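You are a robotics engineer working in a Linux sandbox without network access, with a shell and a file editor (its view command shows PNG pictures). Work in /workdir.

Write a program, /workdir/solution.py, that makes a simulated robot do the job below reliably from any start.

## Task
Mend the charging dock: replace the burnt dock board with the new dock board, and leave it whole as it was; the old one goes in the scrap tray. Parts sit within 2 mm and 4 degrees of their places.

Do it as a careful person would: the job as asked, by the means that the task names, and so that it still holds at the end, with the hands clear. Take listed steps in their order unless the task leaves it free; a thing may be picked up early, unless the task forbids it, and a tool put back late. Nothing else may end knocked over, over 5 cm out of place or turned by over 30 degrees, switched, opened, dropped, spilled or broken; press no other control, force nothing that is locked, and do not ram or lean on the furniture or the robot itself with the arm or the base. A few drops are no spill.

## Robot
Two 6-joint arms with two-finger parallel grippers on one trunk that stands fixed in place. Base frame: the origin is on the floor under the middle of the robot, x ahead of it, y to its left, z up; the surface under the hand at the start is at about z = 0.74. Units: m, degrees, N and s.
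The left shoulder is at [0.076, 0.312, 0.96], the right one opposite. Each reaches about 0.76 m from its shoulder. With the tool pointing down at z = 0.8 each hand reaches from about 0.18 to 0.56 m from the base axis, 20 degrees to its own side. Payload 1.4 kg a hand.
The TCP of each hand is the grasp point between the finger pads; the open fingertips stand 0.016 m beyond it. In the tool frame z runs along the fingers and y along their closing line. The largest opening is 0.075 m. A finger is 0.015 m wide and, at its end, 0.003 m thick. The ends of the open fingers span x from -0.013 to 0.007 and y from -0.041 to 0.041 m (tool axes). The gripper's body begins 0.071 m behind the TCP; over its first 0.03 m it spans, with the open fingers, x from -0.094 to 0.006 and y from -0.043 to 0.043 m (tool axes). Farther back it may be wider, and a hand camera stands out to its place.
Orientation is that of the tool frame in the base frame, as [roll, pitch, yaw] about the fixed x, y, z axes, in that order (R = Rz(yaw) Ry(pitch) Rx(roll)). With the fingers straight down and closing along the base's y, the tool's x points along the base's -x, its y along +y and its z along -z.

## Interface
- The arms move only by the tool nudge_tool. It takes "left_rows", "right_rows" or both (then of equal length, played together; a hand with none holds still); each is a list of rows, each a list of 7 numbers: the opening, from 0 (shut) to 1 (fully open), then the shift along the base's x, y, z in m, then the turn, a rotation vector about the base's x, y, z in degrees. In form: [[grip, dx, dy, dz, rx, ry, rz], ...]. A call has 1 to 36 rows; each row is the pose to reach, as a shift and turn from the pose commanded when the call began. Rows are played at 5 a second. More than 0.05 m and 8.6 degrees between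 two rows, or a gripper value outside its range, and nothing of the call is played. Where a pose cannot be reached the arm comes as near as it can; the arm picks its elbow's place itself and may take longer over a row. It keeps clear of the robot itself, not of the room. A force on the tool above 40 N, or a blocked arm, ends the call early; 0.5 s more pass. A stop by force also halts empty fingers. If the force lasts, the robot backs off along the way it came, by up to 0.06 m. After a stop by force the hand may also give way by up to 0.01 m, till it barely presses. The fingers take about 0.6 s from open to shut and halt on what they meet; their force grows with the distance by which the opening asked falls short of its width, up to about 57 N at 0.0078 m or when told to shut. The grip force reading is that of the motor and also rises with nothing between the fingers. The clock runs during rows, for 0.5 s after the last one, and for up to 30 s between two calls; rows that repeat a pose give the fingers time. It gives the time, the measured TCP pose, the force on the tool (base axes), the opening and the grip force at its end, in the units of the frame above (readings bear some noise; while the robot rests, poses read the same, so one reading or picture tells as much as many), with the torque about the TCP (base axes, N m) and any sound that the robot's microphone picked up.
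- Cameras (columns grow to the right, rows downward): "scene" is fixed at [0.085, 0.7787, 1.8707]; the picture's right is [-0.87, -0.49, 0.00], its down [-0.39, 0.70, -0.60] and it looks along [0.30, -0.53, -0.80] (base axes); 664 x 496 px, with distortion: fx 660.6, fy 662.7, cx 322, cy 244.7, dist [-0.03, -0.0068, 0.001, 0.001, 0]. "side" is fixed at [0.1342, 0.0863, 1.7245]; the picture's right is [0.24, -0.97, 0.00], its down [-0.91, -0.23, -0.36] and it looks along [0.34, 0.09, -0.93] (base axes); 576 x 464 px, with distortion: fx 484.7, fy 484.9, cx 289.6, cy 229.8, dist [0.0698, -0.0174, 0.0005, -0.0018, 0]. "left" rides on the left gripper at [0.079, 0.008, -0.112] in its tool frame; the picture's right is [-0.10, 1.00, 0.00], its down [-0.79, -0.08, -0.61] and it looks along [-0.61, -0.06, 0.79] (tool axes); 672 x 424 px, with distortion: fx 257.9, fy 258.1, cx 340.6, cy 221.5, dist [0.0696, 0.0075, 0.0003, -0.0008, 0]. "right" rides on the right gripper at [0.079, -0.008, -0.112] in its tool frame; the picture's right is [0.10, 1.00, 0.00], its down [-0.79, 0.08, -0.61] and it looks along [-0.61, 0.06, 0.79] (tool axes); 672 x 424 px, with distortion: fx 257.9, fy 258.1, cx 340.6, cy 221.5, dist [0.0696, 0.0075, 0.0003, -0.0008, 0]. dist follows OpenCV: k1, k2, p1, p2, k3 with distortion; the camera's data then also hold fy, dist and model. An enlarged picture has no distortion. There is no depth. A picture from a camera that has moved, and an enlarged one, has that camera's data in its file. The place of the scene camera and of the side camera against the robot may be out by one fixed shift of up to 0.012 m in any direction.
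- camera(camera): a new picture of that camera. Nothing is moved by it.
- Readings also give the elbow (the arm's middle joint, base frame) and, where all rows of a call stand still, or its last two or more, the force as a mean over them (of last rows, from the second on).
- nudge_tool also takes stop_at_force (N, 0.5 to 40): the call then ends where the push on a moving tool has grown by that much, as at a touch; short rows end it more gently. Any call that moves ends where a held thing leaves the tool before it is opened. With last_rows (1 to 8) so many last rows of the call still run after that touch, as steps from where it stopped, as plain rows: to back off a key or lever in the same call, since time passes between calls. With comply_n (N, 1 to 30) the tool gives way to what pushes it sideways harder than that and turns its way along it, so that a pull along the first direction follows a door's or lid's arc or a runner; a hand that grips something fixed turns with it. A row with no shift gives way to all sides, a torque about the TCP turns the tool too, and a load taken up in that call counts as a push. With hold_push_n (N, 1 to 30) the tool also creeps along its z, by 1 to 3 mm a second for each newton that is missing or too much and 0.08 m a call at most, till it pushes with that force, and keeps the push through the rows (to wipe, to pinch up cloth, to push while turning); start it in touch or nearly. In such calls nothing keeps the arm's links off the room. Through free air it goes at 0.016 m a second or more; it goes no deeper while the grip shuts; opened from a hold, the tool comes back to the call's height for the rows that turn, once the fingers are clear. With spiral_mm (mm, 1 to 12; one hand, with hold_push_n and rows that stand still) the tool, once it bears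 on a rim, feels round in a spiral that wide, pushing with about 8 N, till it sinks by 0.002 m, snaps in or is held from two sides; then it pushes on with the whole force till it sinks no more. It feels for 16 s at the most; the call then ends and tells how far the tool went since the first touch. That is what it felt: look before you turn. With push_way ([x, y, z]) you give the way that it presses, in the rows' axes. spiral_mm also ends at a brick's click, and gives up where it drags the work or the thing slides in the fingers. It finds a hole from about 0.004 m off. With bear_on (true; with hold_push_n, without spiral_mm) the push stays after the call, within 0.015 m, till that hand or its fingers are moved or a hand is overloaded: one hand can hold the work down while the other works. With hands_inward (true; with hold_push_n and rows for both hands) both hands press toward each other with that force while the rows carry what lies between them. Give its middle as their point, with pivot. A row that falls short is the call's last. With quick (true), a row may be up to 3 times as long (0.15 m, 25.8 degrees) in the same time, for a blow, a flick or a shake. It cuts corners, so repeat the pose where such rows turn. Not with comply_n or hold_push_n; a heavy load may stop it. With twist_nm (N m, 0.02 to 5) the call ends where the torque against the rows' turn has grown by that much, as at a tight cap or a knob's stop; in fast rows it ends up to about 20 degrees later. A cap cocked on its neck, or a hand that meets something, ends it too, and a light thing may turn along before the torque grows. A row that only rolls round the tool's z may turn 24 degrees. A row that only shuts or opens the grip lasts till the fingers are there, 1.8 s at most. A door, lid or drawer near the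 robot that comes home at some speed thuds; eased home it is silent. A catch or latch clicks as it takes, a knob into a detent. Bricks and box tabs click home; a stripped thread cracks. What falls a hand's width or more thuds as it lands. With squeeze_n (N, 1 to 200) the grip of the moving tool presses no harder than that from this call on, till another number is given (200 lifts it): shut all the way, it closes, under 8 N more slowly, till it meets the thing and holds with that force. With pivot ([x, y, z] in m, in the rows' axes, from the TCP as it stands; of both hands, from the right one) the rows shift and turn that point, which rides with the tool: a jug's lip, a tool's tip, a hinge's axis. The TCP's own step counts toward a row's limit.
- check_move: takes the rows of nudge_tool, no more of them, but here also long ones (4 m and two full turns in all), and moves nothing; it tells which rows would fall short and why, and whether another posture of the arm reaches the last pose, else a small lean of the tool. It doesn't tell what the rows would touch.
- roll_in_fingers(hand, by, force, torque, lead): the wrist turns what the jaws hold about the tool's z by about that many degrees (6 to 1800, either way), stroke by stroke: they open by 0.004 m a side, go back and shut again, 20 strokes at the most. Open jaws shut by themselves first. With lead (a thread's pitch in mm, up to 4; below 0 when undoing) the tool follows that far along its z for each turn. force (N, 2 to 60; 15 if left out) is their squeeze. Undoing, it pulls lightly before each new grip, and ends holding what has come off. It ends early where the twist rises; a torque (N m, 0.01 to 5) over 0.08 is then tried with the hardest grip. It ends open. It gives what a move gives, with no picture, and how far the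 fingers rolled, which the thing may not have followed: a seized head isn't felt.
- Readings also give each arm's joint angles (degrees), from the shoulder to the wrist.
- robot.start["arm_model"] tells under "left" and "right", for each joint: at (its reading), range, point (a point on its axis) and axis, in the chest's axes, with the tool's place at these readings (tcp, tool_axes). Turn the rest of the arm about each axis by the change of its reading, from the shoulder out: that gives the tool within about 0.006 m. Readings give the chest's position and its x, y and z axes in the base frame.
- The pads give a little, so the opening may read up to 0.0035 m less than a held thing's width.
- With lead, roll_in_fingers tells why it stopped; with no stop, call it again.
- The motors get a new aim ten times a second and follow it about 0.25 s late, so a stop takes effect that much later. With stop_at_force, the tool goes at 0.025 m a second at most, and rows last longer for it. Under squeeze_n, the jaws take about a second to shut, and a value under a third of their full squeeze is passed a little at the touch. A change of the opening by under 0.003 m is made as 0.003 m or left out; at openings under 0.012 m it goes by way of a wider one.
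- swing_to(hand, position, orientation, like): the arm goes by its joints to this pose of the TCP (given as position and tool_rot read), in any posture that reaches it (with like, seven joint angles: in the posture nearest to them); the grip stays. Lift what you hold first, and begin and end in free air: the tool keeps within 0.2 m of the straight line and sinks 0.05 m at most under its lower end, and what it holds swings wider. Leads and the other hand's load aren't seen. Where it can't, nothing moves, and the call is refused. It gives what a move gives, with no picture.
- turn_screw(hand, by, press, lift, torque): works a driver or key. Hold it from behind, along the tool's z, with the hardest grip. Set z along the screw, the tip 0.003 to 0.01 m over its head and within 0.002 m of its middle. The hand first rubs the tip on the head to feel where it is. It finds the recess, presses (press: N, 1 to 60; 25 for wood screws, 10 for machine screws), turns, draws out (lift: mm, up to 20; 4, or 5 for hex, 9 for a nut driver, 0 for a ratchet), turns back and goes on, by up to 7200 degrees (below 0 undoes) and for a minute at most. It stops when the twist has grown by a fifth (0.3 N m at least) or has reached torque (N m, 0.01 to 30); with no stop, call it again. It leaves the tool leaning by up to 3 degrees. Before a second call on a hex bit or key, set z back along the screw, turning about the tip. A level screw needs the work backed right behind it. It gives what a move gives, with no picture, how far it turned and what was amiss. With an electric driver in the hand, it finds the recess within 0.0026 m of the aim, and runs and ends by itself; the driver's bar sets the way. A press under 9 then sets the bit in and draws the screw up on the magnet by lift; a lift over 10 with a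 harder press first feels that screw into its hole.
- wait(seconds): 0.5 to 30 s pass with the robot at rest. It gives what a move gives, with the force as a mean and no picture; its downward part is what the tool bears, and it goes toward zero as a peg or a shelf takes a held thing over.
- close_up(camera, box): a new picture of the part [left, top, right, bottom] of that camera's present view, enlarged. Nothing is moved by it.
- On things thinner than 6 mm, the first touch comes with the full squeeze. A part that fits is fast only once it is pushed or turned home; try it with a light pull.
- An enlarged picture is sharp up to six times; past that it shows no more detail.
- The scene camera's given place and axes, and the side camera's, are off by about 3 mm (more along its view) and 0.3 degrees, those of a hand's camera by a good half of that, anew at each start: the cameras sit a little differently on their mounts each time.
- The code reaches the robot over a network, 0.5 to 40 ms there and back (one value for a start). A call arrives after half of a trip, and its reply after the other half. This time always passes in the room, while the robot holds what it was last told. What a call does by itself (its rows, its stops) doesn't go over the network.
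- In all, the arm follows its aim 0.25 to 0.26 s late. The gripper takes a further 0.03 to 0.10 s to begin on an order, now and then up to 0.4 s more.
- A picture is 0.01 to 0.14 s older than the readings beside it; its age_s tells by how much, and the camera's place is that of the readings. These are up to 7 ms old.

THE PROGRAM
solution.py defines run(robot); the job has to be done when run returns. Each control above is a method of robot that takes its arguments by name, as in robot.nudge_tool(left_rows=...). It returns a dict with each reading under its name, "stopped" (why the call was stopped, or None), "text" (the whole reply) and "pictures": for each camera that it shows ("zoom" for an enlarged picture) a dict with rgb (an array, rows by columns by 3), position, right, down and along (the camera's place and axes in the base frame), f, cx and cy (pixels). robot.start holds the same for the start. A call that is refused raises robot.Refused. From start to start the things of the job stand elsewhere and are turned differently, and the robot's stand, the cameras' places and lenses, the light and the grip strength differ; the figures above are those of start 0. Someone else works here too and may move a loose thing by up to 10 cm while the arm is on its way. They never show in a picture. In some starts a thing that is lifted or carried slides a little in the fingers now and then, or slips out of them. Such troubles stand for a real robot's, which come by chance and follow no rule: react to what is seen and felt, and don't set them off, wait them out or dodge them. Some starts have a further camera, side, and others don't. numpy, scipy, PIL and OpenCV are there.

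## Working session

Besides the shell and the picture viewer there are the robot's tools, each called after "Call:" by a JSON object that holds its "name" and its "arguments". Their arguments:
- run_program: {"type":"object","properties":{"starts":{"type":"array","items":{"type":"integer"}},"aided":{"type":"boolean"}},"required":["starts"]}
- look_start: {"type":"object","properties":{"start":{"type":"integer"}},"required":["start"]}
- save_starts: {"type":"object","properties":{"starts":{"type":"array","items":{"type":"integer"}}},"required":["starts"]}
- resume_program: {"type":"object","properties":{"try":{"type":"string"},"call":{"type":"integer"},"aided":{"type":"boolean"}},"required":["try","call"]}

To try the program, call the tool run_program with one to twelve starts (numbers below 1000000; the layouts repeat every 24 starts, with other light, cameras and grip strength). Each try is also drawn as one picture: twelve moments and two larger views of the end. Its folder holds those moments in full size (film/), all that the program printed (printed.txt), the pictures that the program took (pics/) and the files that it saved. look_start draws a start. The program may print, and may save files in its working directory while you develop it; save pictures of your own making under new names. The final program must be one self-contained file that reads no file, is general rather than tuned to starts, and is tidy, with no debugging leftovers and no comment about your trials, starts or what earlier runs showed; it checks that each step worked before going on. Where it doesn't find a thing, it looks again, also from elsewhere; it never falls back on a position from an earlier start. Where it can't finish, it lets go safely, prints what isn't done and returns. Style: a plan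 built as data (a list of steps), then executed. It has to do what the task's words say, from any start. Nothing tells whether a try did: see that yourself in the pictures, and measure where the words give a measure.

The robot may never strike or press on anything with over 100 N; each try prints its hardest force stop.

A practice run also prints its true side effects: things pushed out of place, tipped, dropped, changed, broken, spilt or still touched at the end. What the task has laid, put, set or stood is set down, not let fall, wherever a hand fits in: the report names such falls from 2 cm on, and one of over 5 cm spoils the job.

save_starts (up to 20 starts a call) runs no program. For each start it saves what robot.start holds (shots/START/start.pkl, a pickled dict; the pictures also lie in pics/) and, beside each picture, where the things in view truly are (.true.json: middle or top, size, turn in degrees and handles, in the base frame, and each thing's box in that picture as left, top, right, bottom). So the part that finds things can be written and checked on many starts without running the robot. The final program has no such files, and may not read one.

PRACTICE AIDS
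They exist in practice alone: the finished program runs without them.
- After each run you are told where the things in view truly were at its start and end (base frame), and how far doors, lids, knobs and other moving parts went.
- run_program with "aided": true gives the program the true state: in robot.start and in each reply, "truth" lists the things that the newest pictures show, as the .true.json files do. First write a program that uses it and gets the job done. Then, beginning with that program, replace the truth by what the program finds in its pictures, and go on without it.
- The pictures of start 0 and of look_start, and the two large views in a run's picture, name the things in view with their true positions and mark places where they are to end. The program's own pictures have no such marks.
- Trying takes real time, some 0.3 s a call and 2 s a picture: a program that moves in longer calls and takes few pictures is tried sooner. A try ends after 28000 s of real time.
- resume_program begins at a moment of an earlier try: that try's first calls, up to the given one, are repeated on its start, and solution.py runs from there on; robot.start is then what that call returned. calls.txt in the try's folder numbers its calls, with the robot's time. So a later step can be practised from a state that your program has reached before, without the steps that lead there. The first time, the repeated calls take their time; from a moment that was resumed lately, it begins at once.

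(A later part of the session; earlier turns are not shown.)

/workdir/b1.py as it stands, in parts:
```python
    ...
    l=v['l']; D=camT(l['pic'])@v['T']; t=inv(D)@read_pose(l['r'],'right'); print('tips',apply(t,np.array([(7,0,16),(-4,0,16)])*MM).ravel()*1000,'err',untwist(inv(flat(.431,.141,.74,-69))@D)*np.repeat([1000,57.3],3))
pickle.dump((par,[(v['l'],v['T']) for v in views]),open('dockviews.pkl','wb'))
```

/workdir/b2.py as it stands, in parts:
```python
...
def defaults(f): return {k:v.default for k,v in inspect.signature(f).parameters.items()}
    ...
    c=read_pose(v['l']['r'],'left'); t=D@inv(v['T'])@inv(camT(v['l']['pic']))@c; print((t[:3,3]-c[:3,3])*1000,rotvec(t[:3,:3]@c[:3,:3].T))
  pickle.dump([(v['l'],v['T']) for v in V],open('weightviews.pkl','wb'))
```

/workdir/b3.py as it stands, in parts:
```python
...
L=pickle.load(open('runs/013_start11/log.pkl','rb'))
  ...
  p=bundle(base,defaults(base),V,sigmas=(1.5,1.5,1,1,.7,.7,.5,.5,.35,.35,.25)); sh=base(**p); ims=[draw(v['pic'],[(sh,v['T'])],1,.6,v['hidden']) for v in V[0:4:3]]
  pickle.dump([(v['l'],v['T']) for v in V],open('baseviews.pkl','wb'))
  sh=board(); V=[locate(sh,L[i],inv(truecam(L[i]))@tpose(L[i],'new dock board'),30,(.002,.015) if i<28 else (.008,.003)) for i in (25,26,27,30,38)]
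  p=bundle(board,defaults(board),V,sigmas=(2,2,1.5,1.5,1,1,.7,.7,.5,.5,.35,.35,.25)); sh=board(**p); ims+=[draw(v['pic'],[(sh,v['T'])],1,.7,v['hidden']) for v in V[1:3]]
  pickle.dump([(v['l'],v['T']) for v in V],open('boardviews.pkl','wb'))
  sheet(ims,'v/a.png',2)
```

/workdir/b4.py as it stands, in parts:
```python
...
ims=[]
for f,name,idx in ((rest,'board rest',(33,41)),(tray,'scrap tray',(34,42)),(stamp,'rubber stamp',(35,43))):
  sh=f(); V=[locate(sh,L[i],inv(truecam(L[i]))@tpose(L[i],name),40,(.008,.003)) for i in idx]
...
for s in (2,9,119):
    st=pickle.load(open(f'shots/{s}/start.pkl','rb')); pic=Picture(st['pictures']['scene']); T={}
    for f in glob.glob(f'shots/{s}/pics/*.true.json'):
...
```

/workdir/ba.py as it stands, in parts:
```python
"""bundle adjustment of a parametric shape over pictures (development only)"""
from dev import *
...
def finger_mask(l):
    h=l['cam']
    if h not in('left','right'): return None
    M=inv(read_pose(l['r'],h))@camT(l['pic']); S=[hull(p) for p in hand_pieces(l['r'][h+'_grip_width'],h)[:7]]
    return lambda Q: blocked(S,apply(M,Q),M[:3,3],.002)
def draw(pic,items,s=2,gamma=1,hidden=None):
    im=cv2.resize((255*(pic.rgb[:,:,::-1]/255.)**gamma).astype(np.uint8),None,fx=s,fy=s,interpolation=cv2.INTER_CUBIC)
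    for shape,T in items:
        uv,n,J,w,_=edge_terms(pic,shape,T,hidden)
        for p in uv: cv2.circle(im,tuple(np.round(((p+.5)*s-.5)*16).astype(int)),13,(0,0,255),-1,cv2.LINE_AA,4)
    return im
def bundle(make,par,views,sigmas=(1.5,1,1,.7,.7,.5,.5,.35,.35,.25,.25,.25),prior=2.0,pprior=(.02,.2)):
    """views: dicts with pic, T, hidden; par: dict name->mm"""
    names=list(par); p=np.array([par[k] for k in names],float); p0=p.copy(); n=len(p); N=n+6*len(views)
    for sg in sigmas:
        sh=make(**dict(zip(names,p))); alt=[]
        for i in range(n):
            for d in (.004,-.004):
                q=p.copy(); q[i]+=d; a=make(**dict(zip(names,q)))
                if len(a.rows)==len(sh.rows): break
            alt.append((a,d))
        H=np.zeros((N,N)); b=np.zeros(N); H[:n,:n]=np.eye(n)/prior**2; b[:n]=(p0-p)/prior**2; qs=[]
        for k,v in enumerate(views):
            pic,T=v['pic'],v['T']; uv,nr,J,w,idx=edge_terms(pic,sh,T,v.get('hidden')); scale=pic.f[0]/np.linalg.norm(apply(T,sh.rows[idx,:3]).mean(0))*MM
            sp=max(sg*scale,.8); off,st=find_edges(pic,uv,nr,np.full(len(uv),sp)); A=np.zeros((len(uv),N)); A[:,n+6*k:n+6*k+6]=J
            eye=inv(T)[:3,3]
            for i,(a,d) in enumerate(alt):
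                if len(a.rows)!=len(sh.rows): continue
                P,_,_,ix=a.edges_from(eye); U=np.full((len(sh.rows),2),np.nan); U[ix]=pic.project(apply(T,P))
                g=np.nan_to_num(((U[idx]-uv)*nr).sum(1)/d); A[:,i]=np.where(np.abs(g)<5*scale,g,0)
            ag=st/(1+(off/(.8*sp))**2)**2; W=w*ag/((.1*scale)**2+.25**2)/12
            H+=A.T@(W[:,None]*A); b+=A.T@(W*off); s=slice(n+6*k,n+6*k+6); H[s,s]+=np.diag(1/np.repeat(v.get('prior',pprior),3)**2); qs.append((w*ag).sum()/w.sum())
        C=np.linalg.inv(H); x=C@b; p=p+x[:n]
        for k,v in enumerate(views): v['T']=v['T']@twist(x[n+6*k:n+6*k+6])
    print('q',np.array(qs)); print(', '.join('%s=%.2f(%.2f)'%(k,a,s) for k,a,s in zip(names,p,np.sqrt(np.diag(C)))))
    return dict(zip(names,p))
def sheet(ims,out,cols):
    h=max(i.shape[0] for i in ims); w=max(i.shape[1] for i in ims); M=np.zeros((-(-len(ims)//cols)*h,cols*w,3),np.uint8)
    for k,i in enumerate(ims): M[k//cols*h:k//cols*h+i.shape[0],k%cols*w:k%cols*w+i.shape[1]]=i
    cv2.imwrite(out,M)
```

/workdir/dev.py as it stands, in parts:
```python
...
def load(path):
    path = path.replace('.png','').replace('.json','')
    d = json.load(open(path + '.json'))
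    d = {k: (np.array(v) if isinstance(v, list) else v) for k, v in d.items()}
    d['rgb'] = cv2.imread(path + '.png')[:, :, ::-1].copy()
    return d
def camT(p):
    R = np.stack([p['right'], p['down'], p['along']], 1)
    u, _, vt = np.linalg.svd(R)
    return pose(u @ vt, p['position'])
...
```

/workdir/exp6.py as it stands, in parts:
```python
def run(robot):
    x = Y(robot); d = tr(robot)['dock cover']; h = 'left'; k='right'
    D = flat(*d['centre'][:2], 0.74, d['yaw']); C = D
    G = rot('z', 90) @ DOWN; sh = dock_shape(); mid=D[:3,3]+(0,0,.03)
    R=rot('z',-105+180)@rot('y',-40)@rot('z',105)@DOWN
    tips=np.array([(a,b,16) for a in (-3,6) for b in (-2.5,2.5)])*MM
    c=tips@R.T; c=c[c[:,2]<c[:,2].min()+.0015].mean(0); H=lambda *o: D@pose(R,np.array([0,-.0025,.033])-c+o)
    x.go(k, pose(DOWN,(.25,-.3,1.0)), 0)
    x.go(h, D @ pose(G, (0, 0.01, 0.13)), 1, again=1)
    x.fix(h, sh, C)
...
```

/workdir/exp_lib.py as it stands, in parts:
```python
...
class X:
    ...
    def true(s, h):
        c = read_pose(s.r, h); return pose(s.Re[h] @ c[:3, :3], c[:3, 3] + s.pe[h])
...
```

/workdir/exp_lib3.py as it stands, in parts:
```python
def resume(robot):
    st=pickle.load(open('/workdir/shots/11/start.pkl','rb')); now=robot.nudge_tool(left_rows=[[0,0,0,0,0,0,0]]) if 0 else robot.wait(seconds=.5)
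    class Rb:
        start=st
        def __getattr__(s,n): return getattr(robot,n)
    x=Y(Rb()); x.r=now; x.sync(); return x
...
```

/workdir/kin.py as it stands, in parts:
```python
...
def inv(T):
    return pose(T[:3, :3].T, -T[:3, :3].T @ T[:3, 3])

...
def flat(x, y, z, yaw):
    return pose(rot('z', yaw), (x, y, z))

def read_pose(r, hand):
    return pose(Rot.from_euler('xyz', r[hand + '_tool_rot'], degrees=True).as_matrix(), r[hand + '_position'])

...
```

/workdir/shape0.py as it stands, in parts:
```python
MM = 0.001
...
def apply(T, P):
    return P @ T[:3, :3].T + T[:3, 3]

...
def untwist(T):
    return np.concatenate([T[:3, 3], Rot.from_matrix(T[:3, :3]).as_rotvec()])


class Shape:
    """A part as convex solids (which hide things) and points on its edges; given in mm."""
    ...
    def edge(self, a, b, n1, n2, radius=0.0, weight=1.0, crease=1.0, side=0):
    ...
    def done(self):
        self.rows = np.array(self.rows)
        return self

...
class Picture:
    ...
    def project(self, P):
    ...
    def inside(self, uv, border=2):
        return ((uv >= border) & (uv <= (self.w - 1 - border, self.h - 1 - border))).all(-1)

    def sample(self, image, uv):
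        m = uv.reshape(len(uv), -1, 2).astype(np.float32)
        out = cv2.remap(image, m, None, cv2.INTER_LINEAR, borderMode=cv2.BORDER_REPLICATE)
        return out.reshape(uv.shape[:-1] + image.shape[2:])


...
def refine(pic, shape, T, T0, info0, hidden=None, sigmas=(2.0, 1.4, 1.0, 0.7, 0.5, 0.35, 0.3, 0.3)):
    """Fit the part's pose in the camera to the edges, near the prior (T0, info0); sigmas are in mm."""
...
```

View /workdir/v/a.png

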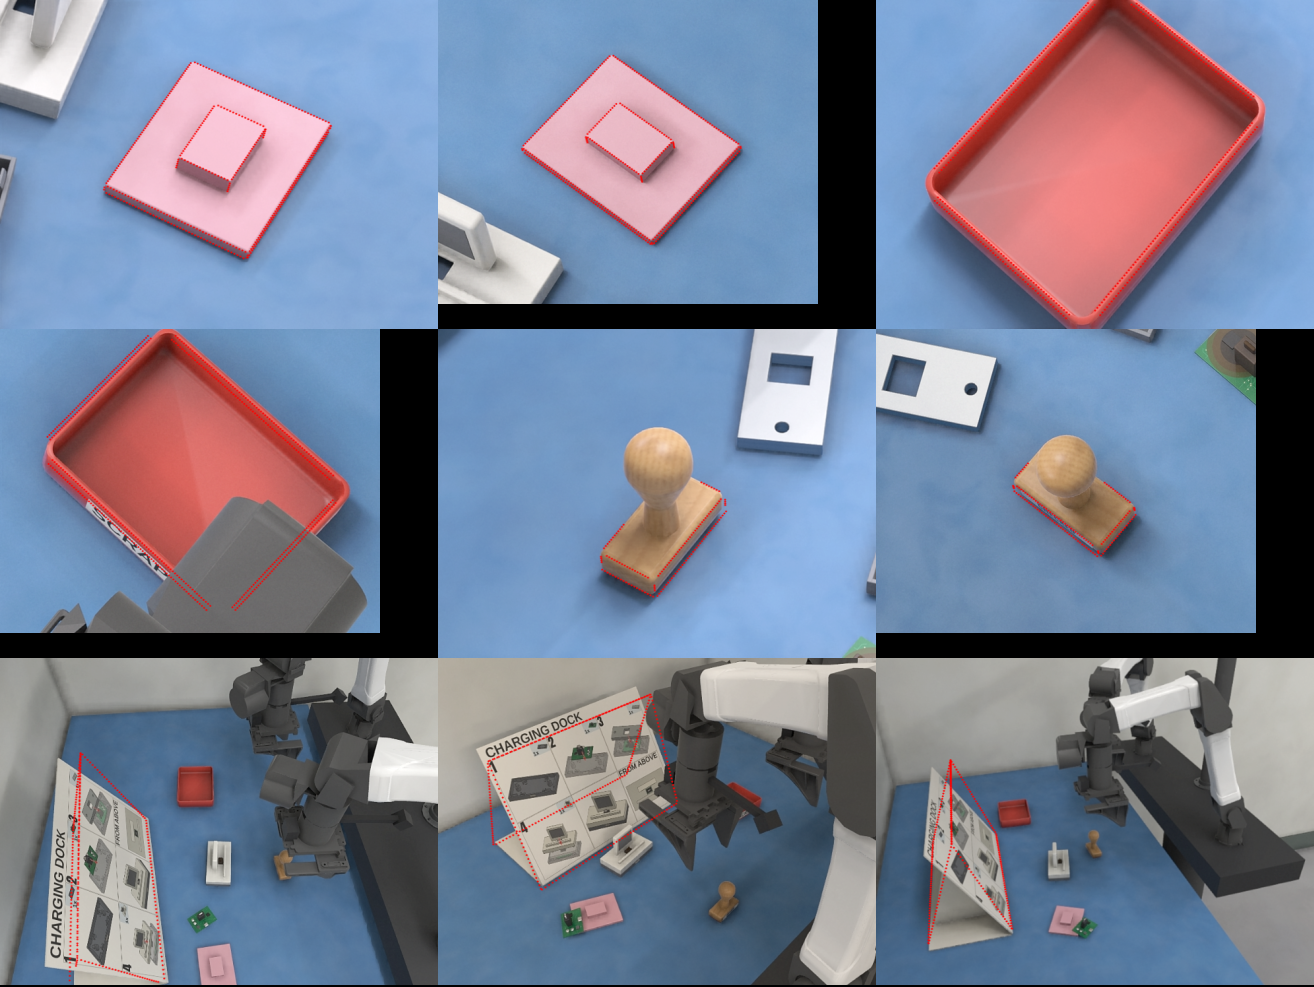

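```bash
cd /workdir && python3 - <<'E'
s=open('ba.py').read()
s=s.replace("H[s,s]+=np.diag(1/np.repeat(v.get('prior',pprior),3)**2);","I=np.diag(1/np.repeat(v.get('prior',pprior),3)**2); H[s,s]+=I; b[s]-=I@untwist(inv(v.get('T0',T))@T);")
s=s.replace("sh=make(**dict(zip(names,p))); alt=[]","sh=make(**dict(zip(names,p))); alt=[]")
open('ba.py','w').write(s)
E
cat > b5.py <<'E'
from b3 import *
def fingers(w=37.5,x0=7,o0=2.6,o1=6,z1=-5,x1=-4,x2=-20,zt=16,i0=0):
    s=Shape(); s.SPACING=1
    for a in (-1,1):
        n=(1,0,0)
        s.edge((x0,a*(w+o0),zt-1),(x0,a*(w+o1),z1),n,n); s.edge((x0,a*(w+i0),zt),(x0,a*(w+o0),zt),n,n,weight=3)
        s.edge((x0-1,a*(w+i0),zt),(x1,a*(w+i0),zt),n,n); s.edge((x1,a*(w+i0),zt),(x2,a*(w+i0),0),n,n)
    return s.done()
V=[]
for s in list(range(24))+list(range(100,120)):
    st=pickle.load(open(f'shots/{s}/start.pkl','rb'))
    for h in ('left','right'):
        if abs(st[h+'_grip_width']-.075)>.0004: continue
        pic=Picture(st['pictures'][h]); T=inv(pic.given)@read_pose(st,h); V.append(dict(pic=pic,T=T,T0=T,prior=(.0017,.003)))
print(len(V)); V=V[::2][:20]+V[1::2][20:]
par=defaults(fingers); [par.pop(k) for k in ('w','z1')]
p=bundle(fingers,par,V,sigmas=(3,3,2,2,1.5,1,1,.7,.5,.5,.4,.4)); sh=fingers(**p)
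E=np.array([untwist(inv(v['T0'])@v['T']) for v in V]); print(E.mean(0)*1000,E.std(0)*1000)
ims=[]
for i in (0,8,11):
    l=L[i]; pic=Picture(l['pic']); T=inv(pic.given)@read_pose(l['r'],'left'); sh=fingers(**p,w=l['r']['left_grip_width']*500)
    o=refine(pic,sh,T,T,np.diag(1/np.repeat([.002,.003],3)**2),sigmas=(3,2,1.5,1,.7,.5,.4,.3)); print(l['r']['left_grip_width'],untwist(inv(T)@o[0])*1000,o[2])
    ims.append(draw(pic,[(sh,o[0])],2,.6)[380:848,150:1344])
sheet(ims[::2],'v/a.png',1)
E
python3 b5.py
```

```text
88
q [0.89 0.92 0.89 0.9  0.84 0.92 0.92 0.88 0.87 0.86 0.82 0.89 0.89 0.85 0.92 0.94 0.92 0.81 0.79 0.89 0.91 0.83 0.92 0.86 0.83 0.91 0.88 0.91 0.94 0.9  0.8  0.92 0.76 0.88 0.87 0.87 0.91 0.87 0.92
 0.93 0.9  0.86 0.96 0.84]
x0=6.19(0.56), o0=3.07(0.30), o1=6.54(0.46), x1=-4.62(0.66), x2=-18.31(1.41), zt=15.48(0.94), i0=0.22(0.28)
[ 0.   -0.04 -0.03 -0.19 -0.01  0.17] [1.54 1.14 1.83 0.43 0.07 0.46]
0.056 [-1.08 -0.83  3.04 -0.16 -0.01 -0.21] 0.8654300814195297
0.0597 [-0.83 -0.79  2.82  0.34  0.01 -0.5 ] 0.8662694478130183
0.0748 [-1.34 -0.23  3.31 -0.45 -0.02  0.27] 0.8165527975743789
```

View /workdir/v/a.png

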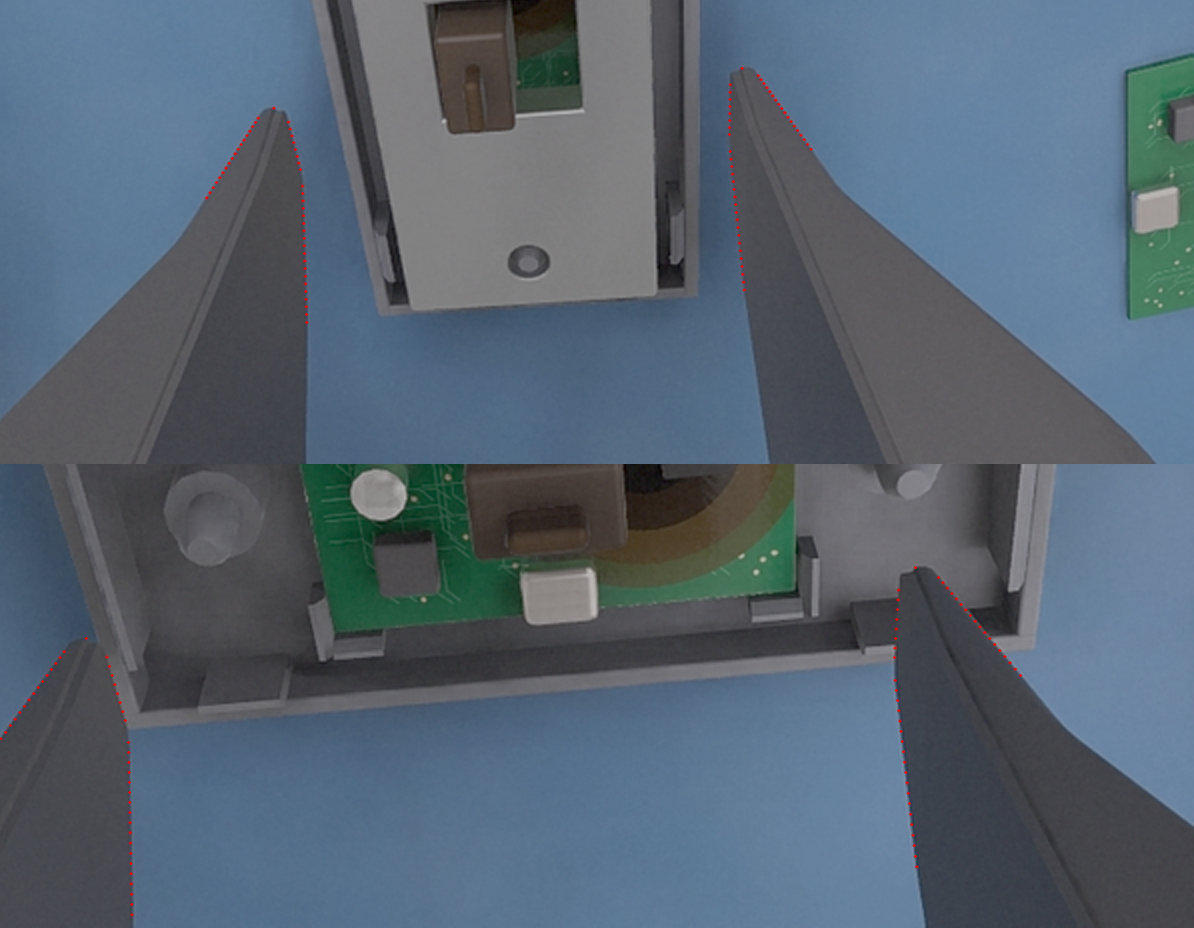

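```bash
cd /workdir && cat > t6.py <<'E'
from b3 import *
np.set_printoptions(precision=4)
st=pickle.load(open('shots/11/start.pkl','rb')); M0=inv(read_pose(st,'left'))@camT(st['pictures']['left'])
print({k:v for k,v in L[0]['pic'].items() if k!='rgb'})
for l in L[:14]:
    if l['cam']=='left': print(untwist(inv(M0)@inv(read_pose(l['r'],'left'))@camT(l['pic']))*np.repeat([1000,57.3],3))
np.set_printoptions(precision=2)
def feat(rgb):
    lg=np.log(cv2.GaussianBlur(rgb.astype(np.float32),(0,0),.7)+15); f=np.stack([lg.mean(2),lg[...,2]-lg[...,0],lg[...,1]-(lg[...,0]+lg[...,2])/2],-1)
    m=(f[...,1]>.35)&(np.abs(f[...,2])<.2); return f-np.median(f[m],0),np.median(f[m],0)
S={}
def take(pic,T,items):
    f,t=feat(pic.rgb); S.setdefault('tableabs',[]).append(t)
    for k,P in items.items():
        uv=pic.project(apply(T,np.array(P,float)*MM)); uv=uv[pic.inside(uv)]
        if len(uv): S.setdefault(k,[]).extend(pic.sample(f,uv))
for l,T in pickle.load(open('dockviews.pkl','rb'))[1]:
    if l['cam'] in('left','right') or 'r' not in l: take(Picture(l['pic']),T,dict(white=[(40,-23,22.6),(0,-23,22.6),(45,10,22.6),(0,9,72)],whiteside=[(20,-29,16)],pad=[(0,3.7,50),(10,3.7,55)],wall=[(20,-29,5)],burnt=[(6,-6,26)],table=[(0,-40,0),(20,-35,0),(30,-60,0)]))
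for l,T in pickle.load(open('weightviews.pkl','rb')): take(Picture(l['pic']),T,dict(steel=[(25,10,19),(-25,-10,19),(-25,10,19),(25,-10,19)]))
for l,T in pickle.load(open('baseviews.pkl','rb')): take(Picture(l['pic']),T,dict(base=[(0,0,2),(10,10,2),(-10,-10,2),(45,-12,2),(20,-28,10)]))
for l,T in pickle.load(open('boardviews.pkl','rb')): take(Picture(l['pic']),T,dict(green=[(-20,14,1.6),(-22,-14,1.6),(25,15,1.6)],black=[(6,-4,22),(-6,-4,22)],silver=[(0,16,4.8),(19,0,6.2)]))
for s in list(range(24))+list(range(100,120)):
  st=pickle.load(open(f'shots/{s}/start.pkl','rb'))
  for c in ('scene','side'):
    d=json.load(open(f'shots/{s}/pics/000_{c}.true.json')); d=d if isinstance(d,list) else d['things']; pic=Picture(st['pictures'][c])
    for t in d:
        it={'scrap tray':dict(red=[(0,0,4),(30,0,4),(-30,0,4)]),'board rest':dict(pink=[(0,0,14),(25,0,6)]),'rubber stamp':dict(wood=[(0,0,62)]),'leaflet':dict(paper=[(x,-60,70) for x in range(-180,180,40)]),'dock cover':dict(white2=[(42,5,22),(-42,5,22)]),'new dock board':dict(green2=[(-15,10,2)])}.get(t['name'])
        if it: take(pic,inv(pic.given)@flat(*t['centre'][:2],.74,t['yaw']),it)
for k,v in S.items(): print('%10s'%k,len(v),*np.percentile(v,[10,50,90],axis=0).T)
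E
python3 t6.py
```

```text
{'position': array([0.4183, 0.2248, 0.9101]), 'right': array([ 0.9654,  0.2531, -0.0631]), 'down': array([ 0.2379, -0.7557,  0.6102]), 'along': array([ 0.1068, -0.604 , -0.7898]), 'f': 591.2, 'cx': 331.3, 'cy': 316.5, 'age_s': 0.052}
[-0.3015  0.0326 -0.0512 -0.0671  0.0082 -0.0679]
[-0.0055 -0.4126  0.0626 -0.071  -0.0358 -0.0122]
[-0.4348  0.0236  0.0842 -0.0732 -0.0123 -0.0519]
[-0.2147 -0.01    0.0193 -0.07   -0.0607 -0.1046]
[-0.3661 -0.0556  0.1175 -0.084  -0.026  -0.1077]
[-0.3326  0.2855  0.1128 -0.0386 -0.0206 -0.0029]
[-0.1432 -0.1118 -0.1676 -0.0918 -0.004  -0.1156]
[-0.0659 -0.0075 -0.2002 -0.0464 -0.0706 -0.0922]
[ 0.3887  0.2252  0.1653 -0.0153 -0.0238 -0.0183]
[ 0.3259 -0.2408 -0.0529 -0.0455 -0.0586 -0.0694]
[ 0.5446  0.2681  0.2902 -0.0654 -0.0277 -0.0498]
  tableabs 481 [4.49 4.65 4.82] [0.57 0.64 0.7 ] [0.01 0.03 0.04]
     white 38 [0.29 0.55 0.69] [-0.71 -0.66 -0.65] [-0.01 -0.01 -0.  ]
 whiteside 10 [-0.07  0.21  0.31] [-0.55 -0.5  -0.45] [-0.04 -0.03 -0.01]
       pad 20 [-0.4  -0.26  0.02] [-0.61 -0.53 -0.51] [-0.04 -0.03 -0.02]
      wall 10 [-0.58 -0.42 -0.12] [-0.49 -0.43 -0.35] [-0.05 -0.05 -0.04]
     burnt 10 [-0.76 -0.68 -0.47] [-0.87 -0.79 -0.74] [-0.04 -0.03 -0.01]
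     table 26 [-0.28 -0.07  0.02] [-0.07 -0.01  0.03] [-0.01 -0.01  0.01]
     steel 24 [0.06 0.26 0.49] [-0.62 -0.59 -0.52] [-0.04 -0.02 -0.02]
      base 29 [-0.17  0.05  0.2 ] [-0.58 -0.56 -0.46] [-0.06 -0.04 -0.03]
     green 15 [-0.39 -0.31  0.33] [-0.51 -0.42 -0.33] [0.05 0.4  0.48]
     black 10 [-0.76 -0.65 -0.19] [-0.64 -0.62 -0.49] [-0.06 -0.04 -0.02]
    silver 10 [0.25 0.42 0.46] [-0.72 -0.65 -0.55] [-0.04 -0.03  0.  ]
    green2 88 [-0.45 -0.3  -0.  ] [-0.51 -0.35 -0.21] [0.18 0.43 0.56]
    white2 176 [0.36 0.56 0.69] [-0.71 -0.68 -0.64] [-0.02 -0.02 -0.01]
      wood 88 [-0.32 -0.01  0.16] [-1.3  -1.23 -0.66] [-0.02  0.02  0.03]
       red 264 [-0.38 -0.26 -0.09] [-1.79 -1.63 -0.73] [-0.47 -0.43 -0.06]
      pink 172 [-0.25  0.42  0.54] [-0.91 -0.87 -0.65] [-0.23 -0.21 -0.03]
     paper 126 [-0.2   0.37  0.65] [-0.76 -0.71 -0.65] [-0.02 -0.01  0.  ]
```

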